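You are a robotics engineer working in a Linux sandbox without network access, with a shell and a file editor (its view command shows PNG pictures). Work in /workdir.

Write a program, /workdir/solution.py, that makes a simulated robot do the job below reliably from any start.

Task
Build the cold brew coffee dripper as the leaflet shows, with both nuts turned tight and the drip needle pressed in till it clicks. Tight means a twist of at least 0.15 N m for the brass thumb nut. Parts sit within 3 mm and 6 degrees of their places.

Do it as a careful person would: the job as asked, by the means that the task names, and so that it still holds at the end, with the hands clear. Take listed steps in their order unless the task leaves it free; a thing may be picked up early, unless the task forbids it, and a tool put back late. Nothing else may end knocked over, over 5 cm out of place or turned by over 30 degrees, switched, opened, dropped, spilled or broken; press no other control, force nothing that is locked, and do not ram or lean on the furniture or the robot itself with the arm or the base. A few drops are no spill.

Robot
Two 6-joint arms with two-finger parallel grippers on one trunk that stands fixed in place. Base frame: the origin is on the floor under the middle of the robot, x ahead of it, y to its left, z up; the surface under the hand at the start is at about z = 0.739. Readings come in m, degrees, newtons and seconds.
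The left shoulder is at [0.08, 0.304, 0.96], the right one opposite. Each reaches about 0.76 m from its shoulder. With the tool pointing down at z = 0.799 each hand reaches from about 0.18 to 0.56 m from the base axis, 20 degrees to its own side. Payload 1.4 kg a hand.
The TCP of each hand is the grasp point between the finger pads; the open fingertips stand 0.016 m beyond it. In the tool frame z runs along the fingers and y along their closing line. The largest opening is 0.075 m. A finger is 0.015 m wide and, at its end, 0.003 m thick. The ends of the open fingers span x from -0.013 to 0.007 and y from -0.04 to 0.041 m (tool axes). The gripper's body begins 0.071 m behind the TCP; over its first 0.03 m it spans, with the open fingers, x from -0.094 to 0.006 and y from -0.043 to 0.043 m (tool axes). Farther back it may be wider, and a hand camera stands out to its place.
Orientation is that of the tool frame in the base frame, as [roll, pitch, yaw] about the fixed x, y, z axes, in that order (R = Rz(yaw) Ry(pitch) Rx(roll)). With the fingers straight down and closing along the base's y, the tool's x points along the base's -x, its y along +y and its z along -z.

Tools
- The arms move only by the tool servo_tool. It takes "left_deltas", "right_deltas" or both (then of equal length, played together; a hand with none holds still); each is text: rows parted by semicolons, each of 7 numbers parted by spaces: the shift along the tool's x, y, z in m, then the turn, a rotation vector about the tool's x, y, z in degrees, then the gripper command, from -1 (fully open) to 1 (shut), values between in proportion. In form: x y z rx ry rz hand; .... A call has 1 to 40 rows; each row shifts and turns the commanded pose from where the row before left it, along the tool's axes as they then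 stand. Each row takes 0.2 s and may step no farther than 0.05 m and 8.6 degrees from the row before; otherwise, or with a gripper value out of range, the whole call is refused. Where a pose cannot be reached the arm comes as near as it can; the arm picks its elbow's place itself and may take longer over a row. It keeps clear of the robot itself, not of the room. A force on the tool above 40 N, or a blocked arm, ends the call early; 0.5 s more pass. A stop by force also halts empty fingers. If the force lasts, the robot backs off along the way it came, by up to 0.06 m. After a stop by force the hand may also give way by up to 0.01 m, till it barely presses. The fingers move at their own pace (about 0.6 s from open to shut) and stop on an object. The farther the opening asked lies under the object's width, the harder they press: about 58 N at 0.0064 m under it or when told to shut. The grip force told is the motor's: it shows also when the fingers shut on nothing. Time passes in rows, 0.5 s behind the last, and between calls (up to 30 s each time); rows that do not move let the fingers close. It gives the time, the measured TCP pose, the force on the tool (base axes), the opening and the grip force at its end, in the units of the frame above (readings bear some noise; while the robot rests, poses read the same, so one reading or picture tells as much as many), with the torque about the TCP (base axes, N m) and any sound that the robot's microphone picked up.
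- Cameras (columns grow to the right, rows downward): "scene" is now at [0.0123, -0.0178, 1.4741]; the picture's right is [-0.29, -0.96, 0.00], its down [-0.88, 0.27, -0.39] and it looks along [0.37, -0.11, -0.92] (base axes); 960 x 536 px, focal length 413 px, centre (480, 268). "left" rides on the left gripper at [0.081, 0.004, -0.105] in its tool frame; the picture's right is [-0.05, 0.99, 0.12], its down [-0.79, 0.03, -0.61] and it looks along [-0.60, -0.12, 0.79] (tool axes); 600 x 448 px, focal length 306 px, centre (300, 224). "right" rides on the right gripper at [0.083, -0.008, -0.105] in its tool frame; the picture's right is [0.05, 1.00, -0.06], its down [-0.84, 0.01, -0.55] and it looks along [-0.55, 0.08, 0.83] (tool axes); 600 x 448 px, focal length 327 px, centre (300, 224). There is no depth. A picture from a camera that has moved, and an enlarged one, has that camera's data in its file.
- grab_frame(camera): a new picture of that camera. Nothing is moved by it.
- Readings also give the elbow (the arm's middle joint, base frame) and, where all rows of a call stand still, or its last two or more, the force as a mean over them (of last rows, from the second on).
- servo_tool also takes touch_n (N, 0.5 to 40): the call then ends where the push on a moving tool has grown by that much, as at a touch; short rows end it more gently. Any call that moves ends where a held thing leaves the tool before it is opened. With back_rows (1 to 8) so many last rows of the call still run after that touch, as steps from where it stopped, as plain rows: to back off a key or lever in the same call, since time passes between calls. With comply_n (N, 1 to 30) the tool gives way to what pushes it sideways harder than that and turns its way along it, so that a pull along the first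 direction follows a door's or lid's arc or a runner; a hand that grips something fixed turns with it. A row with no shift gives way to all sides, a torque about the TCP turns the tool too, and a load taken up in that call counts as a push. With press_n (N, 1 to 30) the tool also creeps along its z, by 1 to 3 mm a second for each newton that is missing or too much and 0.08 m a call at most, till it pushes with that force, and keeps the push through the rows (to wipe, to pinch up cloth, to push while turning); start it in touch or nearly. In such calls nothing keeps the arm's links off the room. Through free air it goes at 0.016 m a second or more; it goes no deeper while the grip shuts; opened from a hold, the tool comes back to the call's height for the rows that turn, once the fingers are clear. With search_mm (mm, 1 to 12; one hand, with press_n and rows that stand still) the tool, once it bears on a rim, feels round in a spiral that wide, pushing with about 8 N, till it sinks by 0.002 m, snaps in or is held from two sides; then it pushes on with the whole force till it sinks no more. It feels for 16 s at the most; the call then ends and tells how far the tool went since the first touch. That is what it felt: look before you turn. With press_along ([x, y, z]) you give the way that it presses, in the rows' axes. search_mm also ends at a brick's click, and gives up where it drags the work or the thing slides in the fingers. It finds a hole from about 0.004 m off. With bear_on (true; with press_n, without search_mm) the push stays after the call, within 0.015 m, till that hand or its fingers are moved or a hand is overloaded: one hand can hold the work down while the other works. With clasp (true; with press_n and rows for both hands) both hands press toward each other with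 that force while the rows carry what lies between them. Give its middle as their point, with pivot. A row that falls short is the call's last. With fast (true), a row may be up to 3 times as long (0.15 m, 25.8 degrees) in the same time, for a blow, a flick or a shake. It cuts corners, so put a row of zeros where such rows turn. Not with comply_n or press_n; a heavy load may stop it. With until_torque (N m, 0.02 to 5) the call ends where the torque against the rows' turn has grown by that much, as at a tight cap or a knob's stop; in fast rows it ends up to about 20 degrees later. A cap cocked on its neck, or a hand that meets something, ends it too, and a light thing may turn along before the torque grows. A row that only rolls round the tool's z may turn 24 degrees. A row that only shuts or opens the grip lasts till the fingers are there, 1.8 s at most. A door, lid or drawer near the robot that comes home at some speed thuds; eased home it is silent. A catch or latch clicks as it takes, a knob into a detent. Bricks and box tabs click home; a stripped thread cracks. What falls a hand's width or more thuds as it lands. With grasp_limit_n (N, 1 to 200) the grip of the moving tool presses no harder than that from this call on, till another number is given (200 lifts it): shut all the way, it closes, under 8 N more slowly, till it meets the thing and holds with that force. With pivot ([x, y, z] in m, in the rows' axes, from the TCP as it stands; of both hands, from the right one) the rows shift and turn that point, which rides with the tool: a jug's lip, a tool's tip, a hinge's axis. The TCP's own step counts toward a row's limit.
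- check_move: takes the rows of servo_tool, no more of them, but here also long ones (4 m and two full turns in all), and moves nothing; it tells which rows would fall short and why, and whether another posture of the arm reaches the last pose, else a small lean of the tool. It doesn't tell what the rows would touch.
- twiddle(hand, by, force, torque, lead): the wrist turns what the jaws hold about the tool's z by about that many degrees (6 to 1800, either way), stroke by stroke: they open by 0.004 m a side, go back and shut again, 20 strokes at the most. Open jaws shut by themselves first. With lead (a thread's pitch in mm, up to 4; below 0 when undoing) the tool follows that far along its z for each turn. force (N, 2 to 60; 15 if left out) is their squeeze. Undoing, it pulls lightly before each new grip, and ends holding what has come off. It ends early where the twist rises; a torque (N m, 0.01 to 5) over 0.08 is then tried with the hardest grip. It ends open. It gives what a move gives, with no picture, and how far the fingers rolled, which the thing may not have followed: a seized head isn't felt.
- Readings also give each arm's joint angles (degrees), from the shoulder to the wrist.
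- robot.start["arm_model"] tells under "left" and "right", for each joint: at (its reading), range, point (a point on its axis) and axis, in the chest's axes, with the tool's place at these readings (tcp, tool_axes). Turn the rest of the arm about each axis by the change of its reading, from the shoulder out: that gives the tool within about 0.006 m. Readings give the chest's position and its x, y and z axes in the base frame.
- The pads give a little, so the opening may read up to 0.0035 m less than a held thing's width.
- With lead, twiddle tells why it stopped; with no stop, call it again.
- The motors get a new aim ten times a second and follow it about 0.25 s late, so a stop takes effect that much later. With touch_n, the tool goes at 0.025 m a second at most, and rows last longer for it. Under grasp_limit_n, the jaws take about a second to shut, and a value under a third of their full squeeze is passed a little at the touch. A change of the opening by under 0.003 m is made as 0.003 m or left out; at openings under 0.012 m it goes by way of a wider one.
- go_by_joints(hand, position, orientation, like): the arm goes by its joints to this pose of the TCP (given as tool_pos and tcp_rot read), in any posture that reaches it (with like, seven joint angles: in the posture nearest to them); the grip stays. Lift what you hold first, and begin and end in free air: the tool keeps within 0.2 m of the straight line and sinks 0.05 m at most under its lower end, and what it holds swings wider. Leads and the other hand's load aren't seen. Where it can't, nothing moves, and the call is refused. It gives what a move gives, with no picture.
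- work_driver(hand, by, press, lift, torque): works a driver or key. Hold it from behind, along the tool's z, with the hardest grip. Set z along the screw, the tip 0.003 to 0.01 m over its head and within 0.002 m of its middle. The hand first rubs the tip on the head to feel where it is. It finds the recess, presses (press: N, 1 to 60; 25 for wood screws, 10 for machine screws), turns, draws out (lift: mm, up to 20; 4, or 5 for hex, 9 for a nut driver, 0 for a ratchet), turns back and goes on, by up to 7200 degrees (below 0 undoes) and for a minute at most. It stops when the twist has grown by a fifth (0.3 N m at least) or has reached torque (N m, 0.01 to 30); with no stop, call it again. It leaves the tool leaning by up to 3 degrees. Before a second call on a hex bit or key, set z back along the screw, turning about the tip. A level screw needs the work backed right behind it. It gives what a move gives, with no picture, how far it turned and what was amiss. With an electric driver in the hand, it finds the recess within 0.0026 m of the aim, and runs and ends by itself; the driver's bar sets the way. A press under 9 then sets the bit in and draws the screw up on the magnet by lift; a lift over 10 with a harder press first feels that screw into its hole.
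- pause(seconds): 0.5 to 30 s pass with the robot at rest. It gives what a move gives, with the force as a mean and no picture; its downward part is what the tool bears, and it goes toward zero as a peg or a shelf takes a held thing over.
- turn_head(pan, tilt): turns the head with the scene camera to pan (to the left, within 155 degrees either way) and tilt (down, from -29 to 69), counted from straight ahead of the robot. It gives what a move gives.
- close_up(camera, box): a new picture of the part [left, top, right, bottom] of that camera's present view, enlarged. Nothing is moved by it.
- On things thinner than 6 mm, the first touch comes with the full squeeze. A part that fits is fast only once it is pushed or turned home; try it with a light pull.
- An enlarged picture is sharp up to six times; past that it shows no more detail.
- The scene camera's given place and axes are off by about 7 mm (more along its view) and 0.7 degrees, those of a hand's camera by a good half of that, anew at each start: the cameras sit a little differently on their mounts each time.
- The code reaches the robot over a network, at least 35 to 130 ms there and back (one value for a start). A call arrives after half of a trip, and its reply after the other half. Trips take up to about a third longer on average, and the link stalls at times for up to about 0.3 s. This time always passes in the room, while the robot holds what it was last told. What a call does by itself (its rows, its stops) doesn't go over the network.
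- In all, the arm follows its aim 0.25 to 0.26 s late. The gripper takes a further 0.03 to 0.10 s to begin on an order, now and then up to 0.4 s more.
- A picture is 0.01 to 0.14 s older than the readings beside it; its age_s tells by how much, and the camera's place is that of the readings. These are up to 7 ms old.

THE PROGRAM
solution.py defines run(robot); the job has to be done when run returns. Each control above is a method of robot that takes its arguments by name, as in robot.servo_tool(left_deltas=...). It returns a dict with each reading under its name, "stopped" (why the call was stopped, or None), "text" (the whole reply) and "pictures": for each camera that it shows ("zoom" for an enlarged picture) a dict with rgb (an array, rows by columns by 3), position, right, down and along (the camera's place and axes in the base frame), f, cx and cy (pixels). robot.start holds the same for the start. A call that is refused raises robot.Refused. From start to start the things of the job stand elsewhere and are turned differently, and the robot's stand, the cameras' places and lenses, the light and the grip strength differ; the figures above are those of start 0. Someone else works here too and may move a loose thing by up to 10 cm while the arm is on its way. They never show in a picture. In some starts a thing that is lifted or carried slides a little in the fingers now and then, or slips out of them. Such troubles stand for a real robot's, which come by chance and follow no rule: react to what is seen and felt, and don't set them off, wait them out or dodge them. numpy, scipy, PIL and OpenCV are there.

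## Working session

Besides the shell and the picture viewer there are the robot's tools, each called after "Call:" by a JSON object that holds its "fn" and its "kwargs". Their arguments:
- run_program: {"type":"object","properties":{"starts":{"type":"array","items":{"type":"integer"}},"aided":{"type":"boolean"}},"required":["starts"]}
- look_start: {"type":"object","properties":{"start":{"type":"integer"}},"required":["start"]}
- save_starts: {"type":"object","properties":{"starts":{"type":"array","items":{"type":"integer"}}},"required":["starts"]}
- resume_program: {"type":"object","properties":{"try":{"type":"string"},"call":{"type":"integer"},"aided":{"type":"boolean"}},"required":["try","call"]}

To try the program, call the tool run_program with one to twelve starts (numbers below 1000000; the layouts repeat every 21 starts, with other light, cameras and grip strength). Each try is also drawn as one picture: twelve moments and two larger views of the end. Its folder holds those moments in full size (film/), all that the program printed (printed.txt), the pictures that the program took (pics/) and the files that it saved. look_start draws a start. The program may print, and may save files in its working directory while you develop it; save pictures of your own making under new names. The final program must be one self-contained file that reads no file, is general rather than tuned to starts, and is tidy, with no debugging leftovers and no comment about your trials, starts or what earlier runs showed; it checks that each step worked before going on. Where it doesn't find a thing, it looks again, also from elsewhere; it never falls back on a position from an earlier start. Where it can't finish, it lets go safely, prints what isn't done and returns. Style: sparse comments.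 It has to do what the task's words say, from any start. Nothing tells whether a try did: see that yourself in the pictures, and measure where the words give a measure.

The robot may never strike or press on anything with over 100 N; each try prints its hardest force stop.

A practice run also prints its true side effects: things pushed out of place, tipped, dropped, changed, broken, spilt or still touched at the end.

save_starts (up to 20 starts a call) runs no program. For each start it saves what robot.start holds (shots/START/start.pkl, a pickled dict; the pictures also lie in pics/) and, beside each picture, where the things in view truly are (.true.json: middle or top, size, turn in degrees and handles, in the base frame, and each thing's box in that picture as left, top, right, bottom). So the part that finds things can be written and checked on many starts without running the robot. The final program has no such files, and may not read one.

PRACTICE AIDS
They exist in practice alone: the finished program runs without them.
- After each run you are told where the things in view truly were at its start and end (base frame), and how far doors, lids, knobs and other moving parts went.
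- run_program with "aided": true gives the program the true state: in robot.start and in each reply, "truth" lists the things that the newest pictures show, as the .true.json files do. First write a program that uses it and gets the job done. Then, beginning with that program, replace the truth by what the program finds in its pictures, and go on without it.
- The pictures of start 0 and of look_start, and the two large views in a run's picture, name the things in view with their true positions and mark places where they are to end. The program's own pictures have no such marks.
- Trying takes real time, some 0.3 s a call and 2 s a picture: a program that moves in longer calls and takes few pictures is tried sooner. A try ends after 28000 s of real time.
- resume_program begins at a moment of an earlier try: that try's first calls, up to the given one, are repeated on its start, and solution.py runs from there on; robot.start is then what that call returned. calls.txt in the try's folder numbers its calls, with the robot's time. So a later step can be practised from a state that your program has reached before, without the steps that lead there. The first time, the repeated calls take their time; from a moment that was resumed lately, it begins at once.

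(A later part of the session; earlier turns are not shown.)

```bash
cd /workdir && cat src/h_arm.py src/g_plan.py src/a_geom.py
```

```text
from g_plan import *


# ---------------------------------------------------------------- moving

class Setback(Exception):
    """A step didn't go as planned and has to be begun again."""


class Stopped(Setback):
    """The robot ended a move early."""


class Astray(Setback):
    """A thing isn't where it was thought to be."""


class Arm(Limb):
    """Moves by true poses, which it turns into the poses that have to be commanded."""

    FRICTION = np.array([0.05, 0.3, 0.12, 0.45, 0.45, 0.48]) * DEG
    LAG = np.array([0, 0, 0, 0.45, 0.45, 0.45])
    STIFFNESS = np.array([400, 400, 400, 10, 10, 10])

    def connect(self, call):
        self.call, self.opening, self.load = call, OPEN, None
        self.command = self.read
        self.relax()

    def relax(self):
        """Takes the place where the arm has got to as the place where it is meant to be."""
        self.meant, self.sense, self.trim = self.q, np.zeros(6), np.zeros(6)

    @property
    def aim(self):
        """The true posture that the present command stands for."""
        return self.meant + self.error(self.levers_at(self.meant))

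    @property
    def parked(self):
        a = SIDE[self.name] * 65 * DEG
        return inverse(self.name, frame(shoulder(self.name) + 0.25 * heading(a) + UP * 0.05, tool_axes(a, 0)))

    def send(self, commands, **options):
        """Each command is a pose or a new opening of the fingers."""
        rows, now, stride = [], self.command, np.array([0.048, 8.3 * DEG]) * (3 if options.get('fast') else 1)
        for T in commands:
            if np.isscalar(T):
                self.opening, T = T, now
            last, count = now, 1 + int(np.max(gap_between(now, T) / stride))
            for k in range(count):
                D = inv(now) @ blend(last, T, (k + 1) / count)
                shift, turn = D[:3, 3].round(4), (rotvec(D[:3, :3]) / DEG).round(2)
                now = now @ frame(shift, rot(turn * DEG))
                rows.append((' '.join(f'{value:.4f}' for value in (*shift, *turn, 1 - 2 * self.opening / OPEN)), now))
        for k in range(0, len(rows), 40):
            texts, poses = zip(*rows[k:k + 40])
            self.call('servo_tool', **{self.name + '_deltas': '; '.join(texts)}, **options)
            self.command = poses[-1]

    def stay(self):
        """Makes the place where the arm stands its command."""
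        self.command = self.read
        self.relax()
        position, orientation, like = self.told
        with suppress(Setback):
            self.call('go_by_joints', hand=self.name, position=position, orientation=orientation, like=like)

    def follow(self, postures, opening=None, **options):
        """Goes through these true postures, one in each row, with each joint's command ahead by its friction and lag."""
        aims = []
        for q in self.angles_to_read(np.array(postures)):
            self.sense, self.meant = np.clip(self.sense + (q - self.meant) / (0.25 * DEG), -1, 1), q
            aims.append(q + self.sense * self.FRICTION + self.trim)
        aims += self.LAG * np.diff(aims, axis=0, append=aims[-1:])
        self.send([opening] * (opening is not None) + list(forward(self.name, np.clip(aims, JOINT_LOW, JOINT_HIGH))), **options)

    def travel(self, path):
        postures = []
        for a, b in zip(path, path[1:]):
            stretch = self.subdivide(np.array([a, b]), 0.032 if self.load else 0.042, 7.5 * DEG)
            postures += [(2 * a + stretch[1]) / 3, *(stretch[1:-1]), (stretch[-2] + 2 * b) / 3, b]
        self.trim = np.zeros(6)
        self.follow(postures + postures[-1:])

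    def straight(self, start, *poses, step):
        """Postures from pose to pose, at most `step` apart."""
        way = []
        for A, B in zip((start,) + poses, poses):
            count = 1 + int(np.max(np.divide(gap_between(A, B), (step, 6 * DEG))))
            way += [blend(A, B, (k + 1) / count) for k in range(count)]
        return list(self.posture(np.array(way)))

    def line(self, *poses, step=0.012, **options):
        postures = self.straight(self.tool(self.aim), *poses, step=step)
        self.follow(postures + postures[-1:], **options)

    def stroke(self, T, run_up=0.007 * UP):
        """Comes to T with every joint from one side. What that misses by repeats, and is allowed for from then on."""
        start = self.posture(shifted(T, run_up)) + np.array([0.35, 0, 0, 0, -0.7, 0.7]) * DEG
        postures = self.straight(self.tool(self.aim), self.tool(start), step=0.01)
        self.follow(postures + list(start + np.outer((0, 0.35, 0.65, 0.87, 1, 1), self.posture(T) - start)))

    def learn(self):
        self.trim = np.clip(self.trim + 0.8 * (self.meant - self.q), -1.5 * DEG, 1.5 * DEG)

    def settle(self, T, within, run_up=0.007 * UP):
        for k in range(4):
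            self.stroke(T, run_up)
            miss = apply(self.pose(), TIPS) - apply(T, TIPS)
            note('   settle', miss / MM, gap_between(T, self.pose())[1] / DEG, self.trim / DEG)  # DEV
            if norm(miss) < within * (1 + k / 3):
                return
            if norm(miss) > 6 * MM:
                raise Setback("something is in the hand's way")
            self.learn()

    @contextmanager
    def way_back(self):
        """If the work inside fails, takes the hand straight back to where that began."""
        start = self.tool(self.aim)
        try:
            yield
        except Setback:
            with suppress(Setback):
                self.ease()
                self.line(start, step=0.008)
            raise

    def jaws(self, opening, squeeze=200):
        self.send([opening], grasp_limit_n=squeeze)
        return self.gap

    def ease(self, *opening):
        """Takes the strain out of the joints, so that the hand doesn't jump when the fingers open."""
        self.relax()
        self.send([blend(self.command, self.read, 0.5), self.read, self.read, *opening])

    def wind_up(self, q, point):
        """How far the soft joints' commands must lead for each newton of straight downward push at a point."""
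        _, points, axes = chain(self.name, q)
        return -np.cross(axes, point - points)[..., 2] / self.STIFFNESS

    def press(self, T, point, more):
        """Aims at T and pushes down on the point by so many newtons more."""
        q = self.posture(T)
        self.trim = self.trim + more * self.wind_up(q, point)
        self.trim[3:] += 0.5 * np.clip(self.meant - self.q, -DEG, DEG)[3:]
        self.follow([q] * 3)

    @property
    def twisting(self):
        """The clockwise torque on what is held: the mean of what the wrist's lag and the motors tell beyond friction."""
        axes = chain(self.name, self.q)[2][4:, 2]
        by_lag = -axes @ ((self.meant + self.trim - self.q) * self.STIFFNESS)[4:] / (axes @ axes)
        return (by_lag + self.torque[2] - self.FRICTION[5] * self.STIFFNESS[5]) / 2
from f_find import *


# ---------------------------------------------------------------- planning

# Width of each part where it is held, and the heights over its foot that suit the fingertips, in mm.
GRIPS = {'cup': (60, (15, 23)), 'beaker': (52, (55, 72)), 'funnel': (56, (10, 15)), 'long': (22, (100, 120)),
         'shelf': (13.5, (2.5,)), 'amber': (54, (36, 52)), 'filter': (12, (39, 43)), 'dish': (56, (9, 12)),
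         'short': (22, (42, 58)), 'nut': (24.4, (4, 6)), 'flask': (60, (42, 62)), 'needle': (12.6, (82,)),
         'lid': (60, (9, 11))}
SHELF_WALL, RIM = 29.25, 3.5 * MM
HOLLOW = ('cup', 'beaker', 'funnel', 'amber', 'dish', 'flask')
# The leaflet's steps, in mm: the part, its place along the base, the height of its foot over the base's foot, how far
# over that it first passes another part, where the snug fit begins, and the earlier steps whose parts take it.
Step = namedtuple('Step', 'kind x z entry snug on')
STEPS = [Step(*row) for row in (
    ('cup', 0, 12, 14, 14, ()), ('beaker', 0, 16, 28, 28, (0,)), ('funnel', 0, 93, 8, 8, (1,)),
    ('long', -SPAN, 13, 13, 13, ()), ('long', SPAN, 13, 13, 13, ()), ('shelf', 0, 145, 23, 23, (3, 4)),
    ('amber', 0, 127, 28, 28, (5,)), ('filter', 0, 131, 59, 30, (6,)), ('dish', 0, 184, 6, 6, (6,)),
    ('short', -SPAN, 155, 13, 13, (3,)), ('short', SPAN, 155, 13, 13, (4,)), ('shelf', 0, 225, 20, 20, (9, 10)),
    ('nut', -SPAN, 241, 5, 5, (9,)), ('nut', SPAN, 241, 5, 5, (10,)), ('flask', 0, 213, 22, 22, (11,)),
    ('needle', 0, 217, 73, 12, (14,)), ('lid', 0, 284, 31, 31, (14,)))]
NUT_TRAVEL, PITCH = 6, 1
TIGHT, HARDEST_PUSH, STRETCHED = 0.27, 30, 48 * DEG


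def grip_across(lean):
    """The tool's pose when it has an upright body between its fingertips at the origin."""
    deeper = np.sign(lean) * np.interp(abs(lean) / DEG, (30, 55, 70, 80), (0, 4.5, 4.5, 3)) * MM
    return frame((deeper, 0, 0), tool_axes(0, lean)) @ frame((np.interp(lean % np.pi, (0, 40 * DEG), (2.5 * MM, -2 * MM)), 0, -0.016))


def styles(kind, size):
    """Ways to hold a part, as tool poses in its frame, and what each costs."""
    found = []
    for lean in np.array([0, 8, 16, 24, 31, 37, 43, 48, 52, 55, 58, 61, 65, 70, 80, 90, 105, -75, -90]) * DEG:
        tips = grip_across(lean)
        for k, height in enumerate(GRIPS[kind][1]):
            cost = ((lean - 10 * DEG) / (45 * DEG)) ** 2 + 0.3 * k
            if kind == 'shelf':
                found += [(frame(R=rz(a * DEG)) @ shifted(tips, np.array([0, side * SHELF_WALL, height]) * MM * size),
                           cost + abs(a) / 40) for side in (-1, 1) for a in (-14, 0, 14) if 0 <= lean < 60 * DEG]
            else:
                found.append((raised(tips, height * MM * size), cost))
    return [np.array(column) for column in zip(*found)]


def odd_holds(kind, size):
    """For each stretch of a toppled part, its width and the holds there that do for shifting it."""
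    profile = SHAPES[kind].pieces[0].outer.profile * size
    leans = [(lean - back) * DEG for lean in (32, 40, 50, 62, 75, 90, 105, 120, 145) for back in (0, 180)]
    for (radius, low), (_, high) in zip(profile, profile[1:]):
        if high - low > 2.5 * MM:
            heights = np.linspace(low, high, 3 + 2 * int((high - low) / 0.02))[1::2]
            yield 2 * radius, np.array([raised(grip_across(lean), height) for lean in leans for height in heights])


def rim_pinches(kind, size):
    """Tool poses in a hollow part's frame that have its rim between the fingers, most of them aslant."""
    shape = SHAPES[kind]
    return np.array([frame((0, side * (shape.radius * size - 1.5 * MM), shape.height * size - 8 * MM),
                           rx(-side * slant * DEG) @ tool_axes(0, lean * DEG)) @ frame(-PADS)
                     for side, lean, slant in product((-1, 1), (-20, 0, 20, 40), (0, 14, 24, 32, 38, 44, 50, 56))])


def squared(hold):
    """The hold that comes of a slanted pinch once the part has tipped flat against the pads."""
    middle, closing = apply(hold, PADS), hold[:3, 1]
    return swung(hold, rot(unit(np.cross(UP, closing)) * np.arcsin(closing[2])), middle)


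class Room:
    """What an arm can run into."""

    def __init__(self, world, arm, but=(), alone=False):
        self.world, self.arm = world, arm
        self.items = [(t.shape, t.pose(), world.size_of(t.kind)) for t in world.known(but) if not t.held]
        self.items.append((TRUNK, np.eye(4), 1.0))
        for other in () if alone else set(world.arms.values()) - {arm}:
            balls = other.balls()[FINGER_BALLS - 12:] + (0, 0, 0, 0.02)
            self.items.append((Shape(Balls(np.vstack([balls, (*other.pose()[:3, 3], 0.06)]))), np.eye(4), 1.0))

    def only(self, thing, T):
        room = copy(self)
        room.items = [(thing.shape, T, self.world.size_of(thing.kind))]
        return room

    def gaps(self, balls, far=0.04):
        """Distance from each ball to the nearest thing."""
        flat = balls.reshape(-1, 4)
        P, r = flat[:, :3], flat[:, 3]
        nearest = np.full(len(P), far)
        low, high = P.min(0, initial=9) - 0.05 - far, P.max(0, initial=-9) + 0.05 + far
        for shape, T, size in self.items:
            middle, half = apply(T, shape.middle * size), np.abs(T[:3, :3]) @ (shape.high - shape.middle) * size
            if np.all(middle + half > low) and np.all(middle - half < high):
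                k = np.flatnonzero(P[:, 2] - r - nearest < middle[2] + half[2])
                k = k[np.max(np.abs(P[k] - middle) - half, 1) < r[k] + nearest[k]]
                if len(k):
                    nearest[k] = np.minimum(nearest[k], shape.distance(apply(inv(T), P[k]) / size) * size - r[k])
        return nearest.reshape(balls.shape[:-1])

    def clearance(self, q, gap, load=np.zeros((0, 4))):
        """The least room round the arm in each posture; the fingers may come nearer the table than the rest."""
        balls = self.arm.balls(q, gap, load)
        over_table = balls[..., 2] - balls[..., 3] - self.world.table
        over_table[..., :FINGER_BALLS] *= 6
        room = np.minimum(self.gaps(balls), over_table)
        room[..., FINGER_BALLS:] -= 3 * MM
        room[..., -LINK_BALLS:] -= 5 * MM
        return np.minimum(room.min(-1), 3 * self.arm.self_gap(q))

    def passable(self, path, gap, load, margin, ends):
        """Whether the joint path keeps the margin, which shrinks toward ends that lie closer to things."""
        q = self.arm.subdivide(path, 0.012, 4 * DEG)
        at = self.arm.tool(q)[:, :3, 3]
        for end, clearance in ends:
            way = np.linalg.norm(at - self.arm.tool(end)[:3, 3], axis=1) + 0.05 * np.abs(q - end).max(1)
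            margin = np.minimum(margin, clearance - 1.5 * MM + 0.15 * way)
        return bool(np.all(self.clearance(q, gap, load) > margin))

    def route(self, start, goal, gap, load):
        """Postures that lead from start to goal, or None."""
        arm, rng = self.arm, self.world.rng
        ends = [(q, float(self.clearance(q, gap, load))) for q in (start, goal)]
        for margin, count in ((0.025, 60), (0.015, 150), (0.007, 300)):
            def free(*path):
                return self.passable(path, gap, load, margin, ends)

            if free(start, goal):
                return [start, goal]
            share = np.clip(rng.uniform(-0.4, 1.4, (6 * count, 1)), 0, 1)
            T = arm.tool(start + share * (goal - start))
            out = unit((T[:, :3, 3] - shoulder(arm.name)) * (1, 1, 0))
            bold = rng.uniform(0.1, 1, (len(T), 1))
            shift = UP * rng.uniform(0, 0.25, (len(T), 1)) - out * rng.uniform(0, 0.15, (len(T), 1)) + rng.normal(0, 0.04, (len(T), 3))
            via = arm.posture(shifted(T, bold * shift))
            via[:, 3] = np.minimum(via[:, 3], JOINT_HIGH[3] - 9 * DEG)
            via = via[arm.leeway(via) > 2 * DEG]
            via = via[self.clearance(via, gap, load) > margin][:count]
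            via = sorted(via, key=lambda q: arm.way(start, q) + arm.way(q, goal))
            firsts, lasts = [], []
            for q in via:
                first, last = free(start, q), free(q, goal)
                if first and last:
                    return [start, q, goal]
                firsts, lasts = firsts + [q] * first, lasts + [q] * last
                for a, b in [(q, b) for b in lasts[-4:] if first] + [(a, q) for a in firsts[-4:] if last]:
                    if free(a, b):
                        return [start, a, b, goal]
        return None


# The tool's pose at the part, the part's pose, the open hand's pose clear of it, the width that is held, the opening,
# the lift that frees the part, and whether this is where the part belongs.
Grasp = namedtuple('Grasp', 'arm tool part clear width opening rise home')


class Grasps:
    """For each way to hold a thing, the best side from which an arm takes or leaves it at one pose."""

    def __init__(self, room, thing, T, rise, home=False, holds=None, width=None):
        arm, size, kind = room.arm, room.world.size_of(thing.kind), thing.kind
        holds, cost = styles(kind, size) if holds is None else (holds, np.zeros(len(holds)))
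        width = width or GRIPS[kind][0] * MM * size
        opening = min(OPEN, width + (0.008 if home else 0.016) + 0.014 * np.abs(holds[:, 2, 1]).max())
        if kind in SYMMETRY:
            sides = np.arange(0, 6.2, SYMMETRY[kind])
        elif 25 * DEG < tilt_of(T) < 155 * DEG:
            sides = np.arctan2(T[2, 1], T[2, 0]) + np.arange(0, 6.2, 15 * DEG)
        else:
            sides = bearing(arm.name, T[:3, 3]) - yaw_of(T) + np.arange(0, 6.2, 15 * DEG)
        parts = T @ frame(R=rz(sides))
        tools = parts @ holds[:, None]
        total = cost[:, None] + 12 * tools[..., 2, 1] ** 2
        total[np.abs(tools[..., 2, 1] - holds[:, None, 2, 1]) > 0.55] = np.inf
        itself = room.only(thing, T)

        def toll(poses, gap, live, loaded=False):
            """What it costs to be there, for the worst of the poses."""
            tolls = np.where(live, 0.0, np.inf)
            for pose in poses:
                q = arm.posture(pose)
                leeway = arm.leeway(q)
                tolls[leeway < 2 * DEG] = np.inf
                k = np.isfinite(tolls)
                clear = room.clearance(q[k], gap)
                if not loaded:
                    clear = np.minimum(clear, 6 * itself.gaps(arm.balls(q[k], gap), 0.006).min(-1, initial=1))
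                tight = np.where(clear > 1 * MM, 4 * np.exp(-np.abs(clear) / 0.005), np.inf) + 3 * np.exp(-leeway[k] / (5 * DEG))
                tolls[k] = np.maximum(tolls[k], tight + (q[k, 4] / 1.1) ** 2 + (q[k, 5] / 2.5) ** 2)
            return tolls

        total += toll([tools], opening, np.isfinite(total))
        if kind == 'needle' and home:
            q = arm.posture(tools)
            lead = HARDEST_PUSH * arm.wind_up(q, T[:3, 3])
            total += np.abs(lead).max(-1) / (10 * DEG) + np.maximum(0, 1 - arm.leeway(q + lead) / (2 * DEG))
        total += 0.5 * toll([raised(tools, rise), raised(tools, rise / 2)], width, np.isfinite(total), True)
        tips = tools[..., :3, 3] + 0.016 * tools[..., :3, 2]
        over = (apply(T, thing.shape.corners * size)[:, 2].max() - tips[..., 2:]) + max(0.022, 0.6 * rise * (kind == 'filter'))
        back = -tools[..., :3, 2]
        beside = (thing.shape.radius * size + 0.03) / (np.linalg.norm(back[..., :2], axis=-1, keepdims=True) + 1e-6)
        ways = np.array([back * np.minimum(over / np.maximum(back[..., 2:], 0.1), beside), UP * over])
        tolls = np.array([toll([shifted(tools, way * t) for t in (1, 0.6, 0.3)], opening, np.isfinite(total)) for way in ways])
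        total += 0.5 * tolls.min(0)
        self.pose, self.cost = T, total.min(1)
        clear = shifted(tools, np.where((tolls[0] <= tolls[1])[..., None], *ways))
        self.best = [Grasp(arm, tools[k, s], parts[s], clear[k, s], width, opening, rise, home)
                     for k, s in enumerate(total.argmin(1))]
from collections import namedtuple
from contextlib import contextmanager, suppress
from copy import copy
from functools import cached_property, lru_cache, partial
from itertools import combinations, islice, product

import cv2
import numpy as np
from scipy.spatial import ConvexHull

UP = np.array([0.0, 0.0, 1.0])
DEG = np.pi / 180
MM = 0.001


# ---------------------------------------------------------------- geometry

def unit(v):
    return v / (np.linalg.norm(v, axis=-1, keepdims=True) + 1e-12)


def norm(v):
    return float(np.linalg.norm(v))


def rot(vec):
    return cv2.Rodrigues(np.asarray(vec, float))[0]


def rotvec(R):
    w = np.array([R[2, 1] - R[1, 2], R[0, 2] - R[2, 0], R[1, 0] - R[0, 1]]) / 2
    sin, cos = norm(w), (np.trace(R) - 1) / 2
    if cos < -0.99:
        return cv2.Rodrigues(np.ascontiguousarray(R))[0].ravel()
    return w * (np.arctan2(sin, cos) / sin if sin > 1e-9 else 1.0)


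def about(k, a):
    i, j = (k + 1) % 3, (k + 2) % 3
    R = np.zeros(np.shape(a) + (3, 3))
    R[..., k, k], R[..., i, i], R[..., j, i] = 1, np.cos(a), np.sin(a)
    R[..., j, j], R[..., i, j] = R[..., i, i], -R[..., j, i]
    return R


rx, ry, rz = (partial(about, k) for k in range(3))


def frame(p=(0, 0, 0), R=np.eye(3)):
    p = np.asarray(p, float)
    T = np.zeros((p.shape[:-1] or R.shape[:-2]) + (4, 4))
    T[..., :3, :3], T[..., :3, 3], T[..., 3, 3] = R, p, 1
    return T


def inv(T):
    return frame(-T[:3, :3].T @ T[:3, 3], T[:3, :3].T)


def apply(T, P):
    return np.asarray(P, float) @ T[:3, :3].T + T[:3, 3]


def shifted(T, d):
    return frame(T[..., :3, 3] + d, T[..., :3, :3])


def raised(T, h):
    return shifted(T, UP * h)


def swung(T, R, pivot):
    return frame(pivot, R) @ shifted(T, -pivot)


def blend(A, B, t):
    turn = rotvec(A[:3, :3].T @ B[:3, :3])
    return frame(A[:3, 3] + t * (B[:3, 3] - A[:3, 3]), A[:3, :3] @ rot(t * turn))


def gap_between(A, B):
    return norm(A[:3, 3] - B[:3, 3]), norm(rotvec(A[:3, :3].T @ B[:3, :3]))


def wrap(a, period=2 * np.pi):
    return (a + period / 2) % period - period / 2


def yaw_of(T):
    return float(np.arctan2(T[1, 0], T[0, 0]))


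def tilt_of(T):
    return float(np.arccos(np.clip(T[2, 2], -1, 1)))


def heading(a):
    return np.array([np.cos(a), np.sin(a), 0.0])


def twist(v):
    return frame(v[:3], rot(v[3:6]))


def scaled(s):
    return np.diag([s, s, s, 1.0])


def note(*a):  # DEV
    import dev  # DEV
    dev.note(*a)  # DEV
```

```bash
cd /workdir && for s in 468 480; do echo == $s; grep -n -E "SETBACK|plan | gap " runs/051_start$s/say.txt | tail -32 | cut -c1-170; done; cat exp/replay.py; cat exp/res.py; cat exp/drop.py
```

```text
== 468
273:277/388/572 SETBACK forced drop amber [0.7 0.39 0.89] 0
274:279/390/573 SETBACK Stopped('dropped')
289:290/397/592 plan amber inf
290:290/397/593 plan amber inf
291:290/397/631 plan amber 7.14 left [12. 75. 33. 39. -4. -31.] lean 33.6 18.8 [0.21 0.18 0.96 0.37 -0.03 0.75]
296:300/442/668  gap 55.4 46.3 [0.47 0.12 0.73]
297:303/448/674 SETBACK Astray('the fingers missed the amber')
315:315/455/702 plan amber inf
316:315/455/702 plan amber inf
317:315/455/717 plan amber 7.97 left [12. 76. 32. 39. -2. -28.] lean 33.6 35 [0. 0. 1. 0.37 -0.03 0.75]
321:324/492/744  gap 55.7 46.3 [0.62 1.04 0.88]
322:327/498/749 SETBACK Astray('the fingers missed the amber')
340:339/505/773 plan amber inf
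341:339/505/783 plan amber inf
342:339/505/796 plan amber 7.85 left [8. 71. 46. 26. 8. -37.] lean 38.8 18.8 [0.21 0.18 0.96 0.37 -0.03 0.75]
347:349/550/825  gap 52.2 46.3 [0.95 1.5 0.7 ]
348:352/556/831 SETBACK Astray('the fingers missed the amber')
366:364/563/853 plan amber inf
367:364/563/854 plan amber inf
368:364/563/869 plan amber 7.81 left [12. 74. 35. 38. -2. -28.] lean 33.7 18.8 [0.21 0.18 0.96 0.37 -0.03 0.75]
372:373/600/894  gap 55.7 46.3 [-0.45 0.68 -0.38]
373:376/606/900 SETBACK Astray('the fingers missed the amber')
391:388/613/920 plan amber inf
392:388/613/920 plan amber inf
393:388/613/936 plan amber 9.41 left [12. 75. 33. 39. -1. -28.] lean 33.6 18.8 [0.21 0.18 0.96 0.37 -0.03 0.75]
397:397/648/958  gap 55.7 46.3 [-0.8 0.93 -0.12]
398:400/654/963 SETBACK Astray('the fingers missed the amber')
416:412/662/984 plan amber inf
417:412/662/985 plan amber inf
418:412/662/1001 plan amber 7.96 left [12. 74. 34. 38. -1. -28.] lean 33.9 18.8 [0.21 0.18 0.96 0.37 -0.03 0.75]
423:422/700/1029  gap 56 46.3 [2.39 -0.83 0.66]
424:425/705/1034 SETBACK Astray('the fingers missed the amber')
== 480
204:227/342/508 plan long inf
205:227/342/510 plan long inf
206:227/342/510 plan long inf
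207:227/342/510 plan long inf
227:240/390/580 plan long inf
228:240/390/581 plan long 7.86 left [-2. 48. 86. 39. -13. -62.] lean 15 15 [0.56 0.83 0. 0.29 0.22 0.75]
231:246/412/601  gap 19.7 11.2 [-0.43 0.7 1.11]
232:249/416/605 SETBACK Astray('the fingers missed the long')
252:261/424/626 plan long inf
253:261/424/629 plan long 8.12 left [-2. 48. 86. 40. -13. -63.] lean 15 15 [0.56 0.83 0. 0.29 0.22 0.75]
258:269/446/645  gap 19.4 11.2 [0.19 -0.31 -0.93]
259:272/450/649 SETBACK Astray('the fingers missed the long')
279:284/458/670 plan long inf
280:284/458/671 plan long 9.49 left [-2. 48. 85. 40. -13. -63.] lean 15 15 [0.56 0.83 0. 0.29 0.22 0.75]
283:290/474/684  gap 19.7 11.2 [-0.45 -0.17 -0.32]
284:293/478/689 SETBACK Astray('the fingers missed the long')
304:305/485/708 plan long inf
305:305/485/710 plan long 8.08 left [-2. 48. 85. 40. -14. -64.] lean 15 15 [0.56 0.83 0. 0.29 0.22 0.75]
308:311/501/719  gap 19.7 11.2 [-0.54 0.45 0.14]
309:314/505/721 SETBACK Astray('the fingers missed the long')
329:326/512/742 plan long inf
330:326/512/743 plan long 10.5 left [-7. 56. 72. 52. -0. -60.] lean 0 0 [1. -0.07 0. 0.26 0.29 0.75]
334:333/532/756  gap 19.9 11.2 [-0.55 1.12 -0.55]
335:336/536/760 SETBACK Astray('the fingers missed the long')
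355:348/544/778 plan long inf
356:348/544/779 plan long 8.61 left [-2. 49. 83. 41. -14. -66.] lean 15 15 [0.43 -0.9 0. 0.3 0.35 0.75]
359:354/560/789  gap 19.4 11.2 [0.49 1.2 1.25]
360:357/563/792 SETBACK Astray('the fingers missed the long')
380:369/571/811 plan long inf
381:369/571/813 plan long 9.51 left [-2. 50. 82. 42. -14. -66.] lean 15 15 [0.56 0.83 0. 0.29 0.22 0.75]
384:375/587/823  gap 19.4 11.2 [-0.57 -0.13 0.34]
385:378/591/826 SETBACK Astray('the fingers missed the long')
"""Replays a run's log to the program (no robot): valid while the program asks the same calls."""
import sys; sys.path.insert(0,'/workdir/src')
from k_build import *
import dev,pickle,glob,json
class End(BaseException): pass
class Replay:
    class Refused(Exception): pass
    def __init__(s,d,n,stop):
        s.L={};s.n=n;s.stop=stop;f=open(d+'/log.pkl','rb')
        files=[p for p in sorted(glob.glob(d+'/pics/*.png'),key=lambda p:int(p.split('/')[-1].split('_')[0]))]
        s.meta=[(p,json.load(open(p[:-3]+'json'))) for p in files]
        while True:
            try: n,name,kw,r=pickle.load(f)
            except EOFError: break
            s.L[n]=(name,kw,r)
        s.zoom=dict(zip([n for n in sorted(s.L)[::-1] if s.L[n][0]=='close_up'],[f for f in files[::-1] if f.endswith('zoom.png')]))
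    def get(s,n):
        name,kw,r=s.L[n]
        for c,p in r['pictures'].items():
            f=s.zoom[n] if n in s.zoom else min((m for m in s.meta if m[0].endswith(c+'.png')),key=lambda m:(abs(m[1]['cx']-p['cx'])+abs(m[1]['f']-p['f'])+1e3*norm(np.subtract(m[1]['position'],p['position']))>.3,abs(int(m[0].split('/')[-1].split('_')[0])-n*1.2)))[0]
            p['rgb']=cv2.imread(f)[...,::-1].copy();p['file']=f
        return r
    def __getattr__(s,name):
        def call(**kw):
            s.n+=1
            if s.n>s.stop: raise End
            assert s.L[s.n][0]==name,(s.n,name,s.L[s.n][0])
            return s.get(s.n)
        return call
def upto(d,n,stop):
    dev.OUT=sys.stdout;dev.checkpoint=lambda j:None
    job=dev.restore(f'{d}/state_{n}.pkl',Replay(d,n,stop))
    try:
        for _ in range(17): job.do_step()
    except End: pass
    return job
import sys; sys.path.insert(0,'/workdir/src')
from k_build import *
import dev, traceback
def resume(robot,f,n=None):
    robot=dev.Rec(robot);job=dev.restore('/workdir/runs/'+f+'.pkl',robot)
    if n:
        robot.n=n
        for a in job.arms: a.take_readings(robot.start);a.opening=a.gap
        for a in job.arms: a.stay()
    return job
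def steps(job,count):
    try:
        for _ in range(count): job.do_step()
        job.stand_back();dev.final(job)
    except Exception: note(traceback.format_exc());print(traceback.format_exc()[-600:])
import sys; sys.path.insert(0,'/workdir/src')
import k_build, dev, traceback
from k_build import *
dev.LIMIT=2700
KINDS_P={'cup':.15,'beaker':.4,'funnel':.3,'long':.3,'shelf':.3,'amber':.4,'filter':.5,'dish':.3,'short':.3,'nut':.25,'flask':.4,'needle':.6,'lid':.4}
def install(robot,chance=KINDS_P,nuts=False):
    rng=np.random.default_rng(int(abs(robot.start['left_tool_pos'][0])*1e4)+int(robot.start['pictures']['scene']['f']*100))
    travel,pick=Arm.travel,Builder.pick;state={'due':None,'done':set()}
    def new_pick(job,thing,grasp):
        pick(job,thing,grasp);k=len(job.built)
        if k not in state['done']:
            state['done'].add(k)
            if rng.random()<chance.get(thing.kind,0): state['due']=grasp.arm
    def new_travel(arm,path):
        if state['due'] is not arm or not arm.load: return travel(arm,path)
        state['due']=None;call=arm.call;key=arm.name+'_deltas'
        def hook(tool,**kw):
            rows=[r.split() for r in kw[key].split(';')];far=np.cumsum([norm(np.array(r[:3],float)) for r in rows])
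            k=min(int(np.searchsorted(far,rng.uniform(.05,.12))),len(rows)-2)
            for r in rows[k:]: r[6]='%.3f'%max(-1,1-2*(arm.gap+.012)/OPEN)
            arm.call=call
            call(tool,**{key:'; '.join(' '.join(r) for r in rows[:k+2])})
            call(tool,**{key:'0 0 0 0 0 0 1'})
            note('SETBACK forced drop',arm.load.kind,arm.pose()[:3,3],arm.gap)
            for a in arm.load.world.arms.values(): a.stay()
            raise Stopped('dropped')
        arm.call=hook
        try: travel(arm,path)
        finally: arm.call=call
    Arm.travel,Builder.pick=new_travel,new_pick
    if not nuts: NutTurner.run=lambda s:None
def run(robot):
    install(robot)
    try: k_build.run(robot)
    except dev.Done: pass
    except Exception: dev.note(traceback.format_exc());print(traceback.format_exc()[-600:])
```

```bash
cd /workdir && sed -n 190,284p src/c_shapes.py; cat src/c_body.py
```

```text
    def distance(self, P):
        return np.min(np.linalg.norm(P[:, None] - self.centres, axis=2) - self.radii, 1)


class Shape:
    """A union of pieces, with its origin in the middle of its foot."""

    def __init__(self, *pieces):
        self.pieces = pieces
        self.corners = np.vstack([p.corners for p in pieces])
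        self.low, self.high = self.corners.min(0), self.corners.max(0)
        self.height = self.high[2]
        self.radius = np.linalg.norm(self.corners[:, :2], axis=1).max()
        self.middle = (self.low + self.high) / 2
        self.reach = np.linalg.norm(self.corners - self.middle, axis=1).max()

    def edges(self, eye):
        """Rows of point and direction along every edge."""
        return np.vstack([p.edges(eye) for p in self.pieces])

    def hides(self, P, eye):
        way, to = unit(P - eye), self.middle - eye
        near = np.flatnonzero(to @ to - (way @ to) ** 2 < self.reach ** 2)
        hidden = np.zeros(len(P), bool)
        for piece in self.pieces if len(near) else ():
            hidden[near] |= piece.hides(P[near], eye)
        return hidden

    def distance(self, P):
        return np.min([p.distance(P) for p in self.pieces], 0)

    @cached_property
    def skin(self):
        """Points spread over the surface."""
        counts = np.minimum(np.ceil((self.high - self.low) / (1.5 * MM)).astype(int) + 1, 70)
        axes = [np.linspace(a, b, n) for a, b, n in zip(self.low, self.high, counts)]
        P = np.stack(np.meshgrid(*axes), -1).reshape(-1, 3)
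        P = P[np.random.default_rng(0).permutation(len(P))[:30000]]
        inner = np.all([self.distance(P + d * 1.6 * MM) < 1e-6 for d in np.r_[np.eye(3), -np.eye(3)]], 0)
        P = np.vstack([self.corners, P[(self.distance(P) < 1e-6) & ~inner]])
        return P[np.unique(np.round(P / (10 * MM)), axis=0, return_index=True)[1]]


def turned(*profile):
    return Wall(None, profile)


def square(*profile, x=0):
    return Wall([(1, -1), (1, 1), (-1, 1), (-1, -1)], profile, (x, 0), sharp=True)


def block(length, width, height, y=0):
    outline = np.array([(1, -1), (1, 1), (-1, 1), (-1, -1)]) * (length / 2, width / 2)
    return Piece(Wall(outline, [(1, 0), (1, height)], (0, y), sharp=True), step=4 * MM)


def plate(discs, height, facets):
    a = np.arange(facets) * 2 * np.pi / facets
    points = np.vstack([np.c_[x + r * np.cos(a), y + r * np.sin(a)] for x, y, r in discs])
    return Wall(points[ConvexHull(points).vertices], [(1, 0), (1, height)])


SPAN = 72
SHAPES = {
    'base': Shape(Piece(plate([(x, y, 14) for x in (-86, 86) for y in (-48, 48)], 26, 16),
                        turned((30.5, 12), (30.5, 25), (31.5, 26)),
                        *[square((6.3, 12), (6.3, 25), (7.3, 26), x=x) for x in (-SPAN, SPAN)], step=3 * MM)),
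    'shelf': Shape(Piece(plate([(0, 0, 36), (SPAN, 0, 17), (-SPAN, 0, 17)], 10, 24),
                         turned((22.5, 0), (22.5, 9), (23.5, 10)),
                         *[square((6.6, 0), (6.6, 9), (7.6, 10), x=x) for x in (-SPAN, SPAN)], step=3 * MM)),
    'cup': Shape(Piece(turned((29, 0), (30, 1), (30, 31.8)), turned((26.6, 4), (26.6, 31), (27.6, 31.8)))),
    'beaker': Shape(Piece(turned((24.2, 0), (26, 2), (26, 84.7)), turned((23, 4), (23, 84.7)),
                          clear=True, rings=(35, 47, 59, 71))),
    'funnel': Shape(Piece(turned((20.4, 0), (22.4, 2), (22.4, 8), (28, 8), (28, 22.7)),
                          turned((2.7, 0), (2.7, 3), (19.2, 3), (19.2, 11), (25, 15), (25.3, 22.7)))),
    'long': Shape(Piece(square((5, 0), (6, 1), (6, 13), (11, 13), (11, 132), (6, 132), (6, 154), (5, 155)), step=3 * MM)),
    'amber': Shape(Piece(turned((20.2, 0), (22, 2), (22, 28), (27, 28), (27, 62.7)),
                         turned((18.8, 4), (18.8, 31), (24, 34), (24, 62.7)), clear=True)),
    'filter': Shape(Piece(turned((17, 0), (18, 1), (18, 4), (2, 4), (2, 37), (6, 39), (6, 49), (5, 50)))),
    'dish': Shape(Piece(turned((22, 0), (23.4, 1.5), (23.4, 6), (28, 6), (28, 17.7)),
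                        turned((20.3, 2.6), (20.3, 9), (25.6, 12), (25.6, 17.7)))),
    'short': Shape(Piece(square((11, 0), (11, 70), (6, 70), (6, 77), (5, 78)), square((6.4, 0), (6.4, 14))),
                   Piece(turned((3, 78), (3, 89), (2, 90)), step=0.7 * MM)),
    'nut': Shape(Domed(12.5, 11, 16, turned((3.2, 0), (3.2, 11)))),
    'flask': Shape(Piece(turned((20.2, 0), (22, 2), (22, 22), (30, 22), (30, 76.6)),
                         turned((19, 3), (19, 25), (27, 28), (27, 76.6)), clear=True, rings=(35.7, 46, 56.5, 67)),
                   Piece(turned((7.8, 3), (7.8, 16)), turned((3, 3), (3, 12), (6, 16)))),
    'needle': Shape(Piece(turned((1.5, 0), (3, 2), (3, 80.5), (6.3, 80.5), (6.3, 98), (4.4, 100)))),
    'lid': Shape(Piece(turned((24.8, 0), (26.4, 1.6), (26.4, 6), (30, 6), (30, 15), (29, 16)),
                       turned((9.2, 0), (7.7, 1.4), (7.7, 16)))),
    'rack': Shape(block(220, 60, 18.8)),
    'rest': Shape(block(184, 10.5, 15.5, -40), block(184, 10.5, 15.5, 40), block(10.5, 69.5, 6)),
    'leaflet': Shape(Solid([(x, y, z) for y in (-226, 226) for x, z in ((-2, 0), (156, 274), (175, 0))])),
}
from c_shapes import *


# ---------------------------------------------------------------- the robot's own body

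OPEN, EMPTY = 0.075, 0.5 * MM
TIPS, PADS = np.array([0, 0, 0.016]), np.array([-0.003, 0, 0.008])
FINGER_FRONT = 5.3
# Sections of a finger in mm: z, x of its back edge, y of its inner and of its outer face.
FINGER = np.array([(16, -7, 0, 3.2), (2, -19.3, 0, 5.8), (-10, -30.2, 0.3, 8), (-21.6, -40.8, 1, 12.5),
                   (-39.7, -60, 2.2, 19.7), (-54, -96, 3.2, 24.5), (-64, -96, 3.5, 24.5)])
FINGER_LINES = [((5.3, 3.4, 15.2), (5.4, 7.9, -10.2), 14), ((5.4, 7.9, -10.2), (6.1, 22.8, -47.5), 16),
                ((-7.7, 0.4, 14.8), (-16.7, 0.3, 4.8), 4), ((-16.7, 0.3, 4.8), (-44.4, 2.2, -25.5), 16),
                ((5.5, 0.6, 16.3), (5.6, 1.8, 16.4), 3), ((4, 3.8, -52.8), (-12, 3.8, -52.8), 6)]
CROSSBAR = ((7.3, -30, -63.9), (6.1, -15, -62.6), 8)


def finger_shape(side):
    def section(z, back, inner, outer):
        return [(x, side * y, z) for x in (FINGER_FRONT + 0.7, back - 0.7) for y in (inner - 0.3, outer + 0.7)]
    return Shape(*[Solid(section(*FINGER[a]) + section(*FINGER[b])) for a, b in ((0, 2), (2, 4), (4, 5), (5, 6))])


def finger_outline(hand, gap):
    """The edges of both fingers that the hand's own camera sees."""
    lines = []
    for side in (-1, 1):
        for a, b, count in FINGER_LINES + [CROSSBAR] * (side == SIDE[hand]):
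            lines.append((*[(x, side * (y + gap / 2 / MM), z) for x, y, z in (a, b)], count))
    return Shape(Solid(CARRIAGE.corners / MM - (0, 0, 10), lines))


FINGERS = {side: finger_shape(side) for side in (-1, 1)}
CARRIAGE = Shape(Solid(list(product((-94, 6), (-45, 45), (-92, -63)))))
PLINTH = Shape(Solid(list(product((-200, 162), (-432, 432), (0, 858)))))
TRUNK = Shape(*PLINTH.pieces, Solid(list(product((-120, 10), (-60, 60), (858, 1500)))),
              *[Piece(Wall(None, [(62, 858), (62, 980)], (60, y))) for y in (-300, 300)])


@lru_cache(None)
def hand_balls(gap_mm):
    """Centres and radii of balls that fill the gripper, in the tool frame."""
    balls = []
    for z in (15, 11, 6, 0, -7, -15, -24, -34, -44, -55):
        back, inner, outer = (np.interp(-z, -FINGER[:, 0], FINGER[:, k]) for k in (1, 2, 3))
        r = (outer - inner) / 2
        for x in np.linspace(FINGER_FRONT - r, back + r, 2 + int((FINGER_FRONT - back - 2 * r) / max(6, 1.3 * r))):
            balls += [(x, side * (gap_mm / 2 + inner + r), z, r) for side in (-1, 1)]
    balls += [(x, y, -78, 16) for x in (-80, -56, -32, -8) for y in (-36, -12, 12, 36)]
    balls += [(-44, 0, z, 31) for z in (-110, -140, -170, -195)] + [(-70, 0, -102, 22)]
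    return np.array(balls) * MM


FINGER_BALLS, LINK_BALLS = len(hand_balls(0)) - 21, 11


def camera_balls(mount):
    """Balls that fill a hand camera and its stalk, in the tool frame."""
    housing = mount[:3, 3] - 0.028 * mount[:3, 2]
    stalk = np.linspace((-0.012, 0, -0.127), housing, 10)[:-1]
    return np.vstack([np.c_[stalk, np.full(len(stalk), 0.008)], np.r_[housing, 0.02]])


def with_radii(centres, radii):
    return np.concatenate([centres, np.broadcast_to(radii, centres.shape[:-1])[..., None]], -1)


def link_balls(points, axes):
    """Balls that fill the wrist, the forearm and the upper arm."""
    lift, elbow, bend, wrist = np.moveaxis(points, -2, 0)[1:5]
    centres = np.stack([wrist + 0.06 * axes[..., 4, :], (bend + wrist) / 2 + 0.04 * axes[..., 4, :],
                        *np.linspace(bend, elbow, 7), *np.linspace(elbow, lift, 5)[1:3]], -2)
    return with_radii(centres, np.r_[0.038, 0.04, np.full(9, 0.046)])


def moved_balls(T, balls):
    return with_radii(balls[:, :3] @ np.swapaxes(T[..., :3, :3], -1, -2) + T[..., None, :3, 3], balls[:, 3])
```

```bash
cd /workdir && grep -n -v -E "review|find |settle" runs/051_start462/say.txt | tail -52 | cut -c1-190; ls runs/051_start462/*.pkl
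```

```text
63:72/145/196     sight#22 cup,base 0.81 0.81/675 0.81/571 z2 3 d [-0.51 0.25 -0.29]
64:72/145/197     sight#23 beaker 0.83 0.63/655 0.63/371 z2 7 d [-0.06 -0.14 -0.06]
65:72/145/197   lined up [-0.45 0.15 32.81] 0.301
66:73/147/200   down 24.5 [-0.27 -1.76 25.15] [-1.6 -0.9 2.4]
67:74/149/202   down 17.5 [0.31 -0.55 17.31] [-0.8 0.2 1.6]
68:75/150/206   down 10.5 [-0.77 -1.33 10.28] [-0.5 0.5 2. ]
69:76/152/208   down 3.5 [-0.79 -1.35 3.2 ] [-0.2 -0.3 2. ]
70:77/153/211   down -1.5 [-1.39 -1.02 0.9 ] [2. 1.3 8.9]
71:81/157/216     sight#24 cup,base 0.80 0.77 0.79/591 0.81/565 z2 20 d [-0.96 -0.51 -0.45]
72:81/157/217     sight#25 beaker 0.80 0.58/562 0.65/358 z2 12 d [-0.52 -0.41 0.26]
73:81/157/217   seated True [-0.02 -0.27 0.25] 0.318
74:81/157/217 == checkpoint 2 s 0.9313 table 0.7389 real 217 cpu 24 {'servo_tool': 136, 'turn_head': 2, 'pause': 1, 'grab_frame': 8, 'close_up': 23}
75:81/157/217    truth s 0.935 [0.34, -0.094, 0.751] 158 beaker [1. 1.] [ 16.  100.5] t0; cup [0. 0.] [11.8 43.9] t0;
76:81/157/217 plan funnel 3.21 right [28. 68. 49. 36. -16. -29.] lean 31 31 home
77:84/163/223     sight#26 funnel 0.87 0.65/328 0.86/137 z2 2 d [-0.14 1.01 0.55]
80:88/171/229  gap 51.2 52.2 [-0.79 0.2 0.83]
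81:91/176/235 SETBACK forced drop funnel [0.49 -0.08 0.87] 0
82:93/177/237 SETBACK Stopped('dropped')
101:104/185/255 plan funnel 2.73 right [19. 53. 79. 27. 23. 45.] lean 31 31 home
102:107/194/261     sight#27 funnel 0.91 0.67/328 0.87/170 z2 3 d [1.02 -1.5 -0.4 ]
104:110/199/267  gap 50.8 52.2 [0.07 -1.38 0.49]
105:114/204/277     sight#28 beaker,cup,base 0.83 0.72/957 0.76/846 z2 9 d [-0.69 -0.56 0.2 ]
106:114/204/278     sight#29 funnel 0.82 0.67/300 0.00/0 z2 1 d [0.25 0.57 0.34]
107:118/208/285     sight#30 beaker,cup,base 0.81 0.71/952 0.76/659 z2 4 d [-0.25 -0.17 -0.26]
108:118/208/285     sight#31 funnel 0.79 0.66/299 0.00/0 z2 5 d [-0.11 -0.1 -0.2 ]
109:118/208/285   lined up [-1.3 -0.39 11.46] 0.256
110:121/211/291     sight#32 beaker,cup,base 0.81 0.71/956 0.76/670 z2 3 d [-0.3 -0.22 -0.48]
111:121/211/291     sight#33 funnel 0.80 0.66/300 0.00/0 z2 0 d [0.01 -0. 0. ]
112:121/211/291   lined up [-0.95 0.27 12.83] 0.107
113:122/213/295   down 4.5 [-1. -0.74 5.62] [-4.7 -2.9 -0.5]
114:123/214/298   down -1.5 [0.23 0.05 0.03] [-1.7 0.4 7.1]
115:127/218/305     sight#34 beaker,cup,base 0.82 0.73/852 0.79/568 z2 7 d [-0.5 -0.23 -0.46]
116:127/218/305     sight#35 funnel 0.86 0.67/329 0.87/67 z2 4 d [0.71 0.06 0.2 ]
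117:127/218/305   seated True [0.67 0.02 0.24] 0.114
118:127/218/305 == checkpoint 3 s 0.9317 table 0.7387 real 305 cpu 29 {'servo_tool': 194, 'turn_head': 2, 'pause': 1, 'grab_frame': 9, 'close_up': 42, 'go_by_joints': 3}
119:127/218/305    truth s 0.935 [0.34, -0.094, 0.751] 158 funnel [-0.  1.] [ 93.  115.5] t0; beaker [0. 0.] [ 16.  100.5] t0; cup [0. 0.] [11.8 43.9] t0;
120:127/218/306 plan long 1.46 left [-8. 44. 75. 36. -19. -36.] lean 31 31 home
121:131/229/316     sight#36 long 0.80 0.74/176 0.87/233 z2 9 d [0.24 0.95 -0.73]
124:135/237/322  gap 19.8 20.5 [-1.11 0.71 0.28]
125:138/239/328     sight#37 rack 0.00 0.88/83 0.80/186 z2 0 d [0.18 -0.01 -0.48]
126:138/239/328   rack lifted -0.0864 -3.78 [4.43 7.08 -0.38 0.26 -0.23 0.14]
127:140/242/334 SETBACK forced drop long [0.52 0.15 0.91] 0.0099
128:142/244/336 SETBACK Stopped('dropped')
129:145/247/339 SETBACK Setback('there is no way to put the long down')
130:148/250/343 SETBACK Setback('there is no way to put the long down')
131:151/253/347 SETBACK Setback('there is no way to put the long down')
132:154/256/350 SETBACK Setback('there is no way to put the long down')
133:157/259/354 SETBACK Setback('there is no way to put the long down')
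134:160/262/357 SETBACK Setback('there is no way to put the long down')
135:163/265/360 SETBACK Setback('there is no way to put the long down')
136:163/265/360 == final 3 real 360 cpu 32 {'servo_tool': 218, 'turn_head': 2, 'pause': 11, 'grab_frame': 9, 'close_up': 45, 'go_by_joints': 18}
137:164/265/362    truth s 0.935 [0.34, -0.094, 0.751] 158 funnel [-0.  1.] [ 93.  115.5] t0; beaker [0. 0.] [ 16.  100.5] t0; cup [0. 0.] [11.8 43.9] t0;
runs/051_start462/log.pkl
runs/051_start462/state_127.pkl
runs/051_start462/state_29.pkl
runs/051_start462/state_54.pkl
runs/051_start462/state_81.pkl
```

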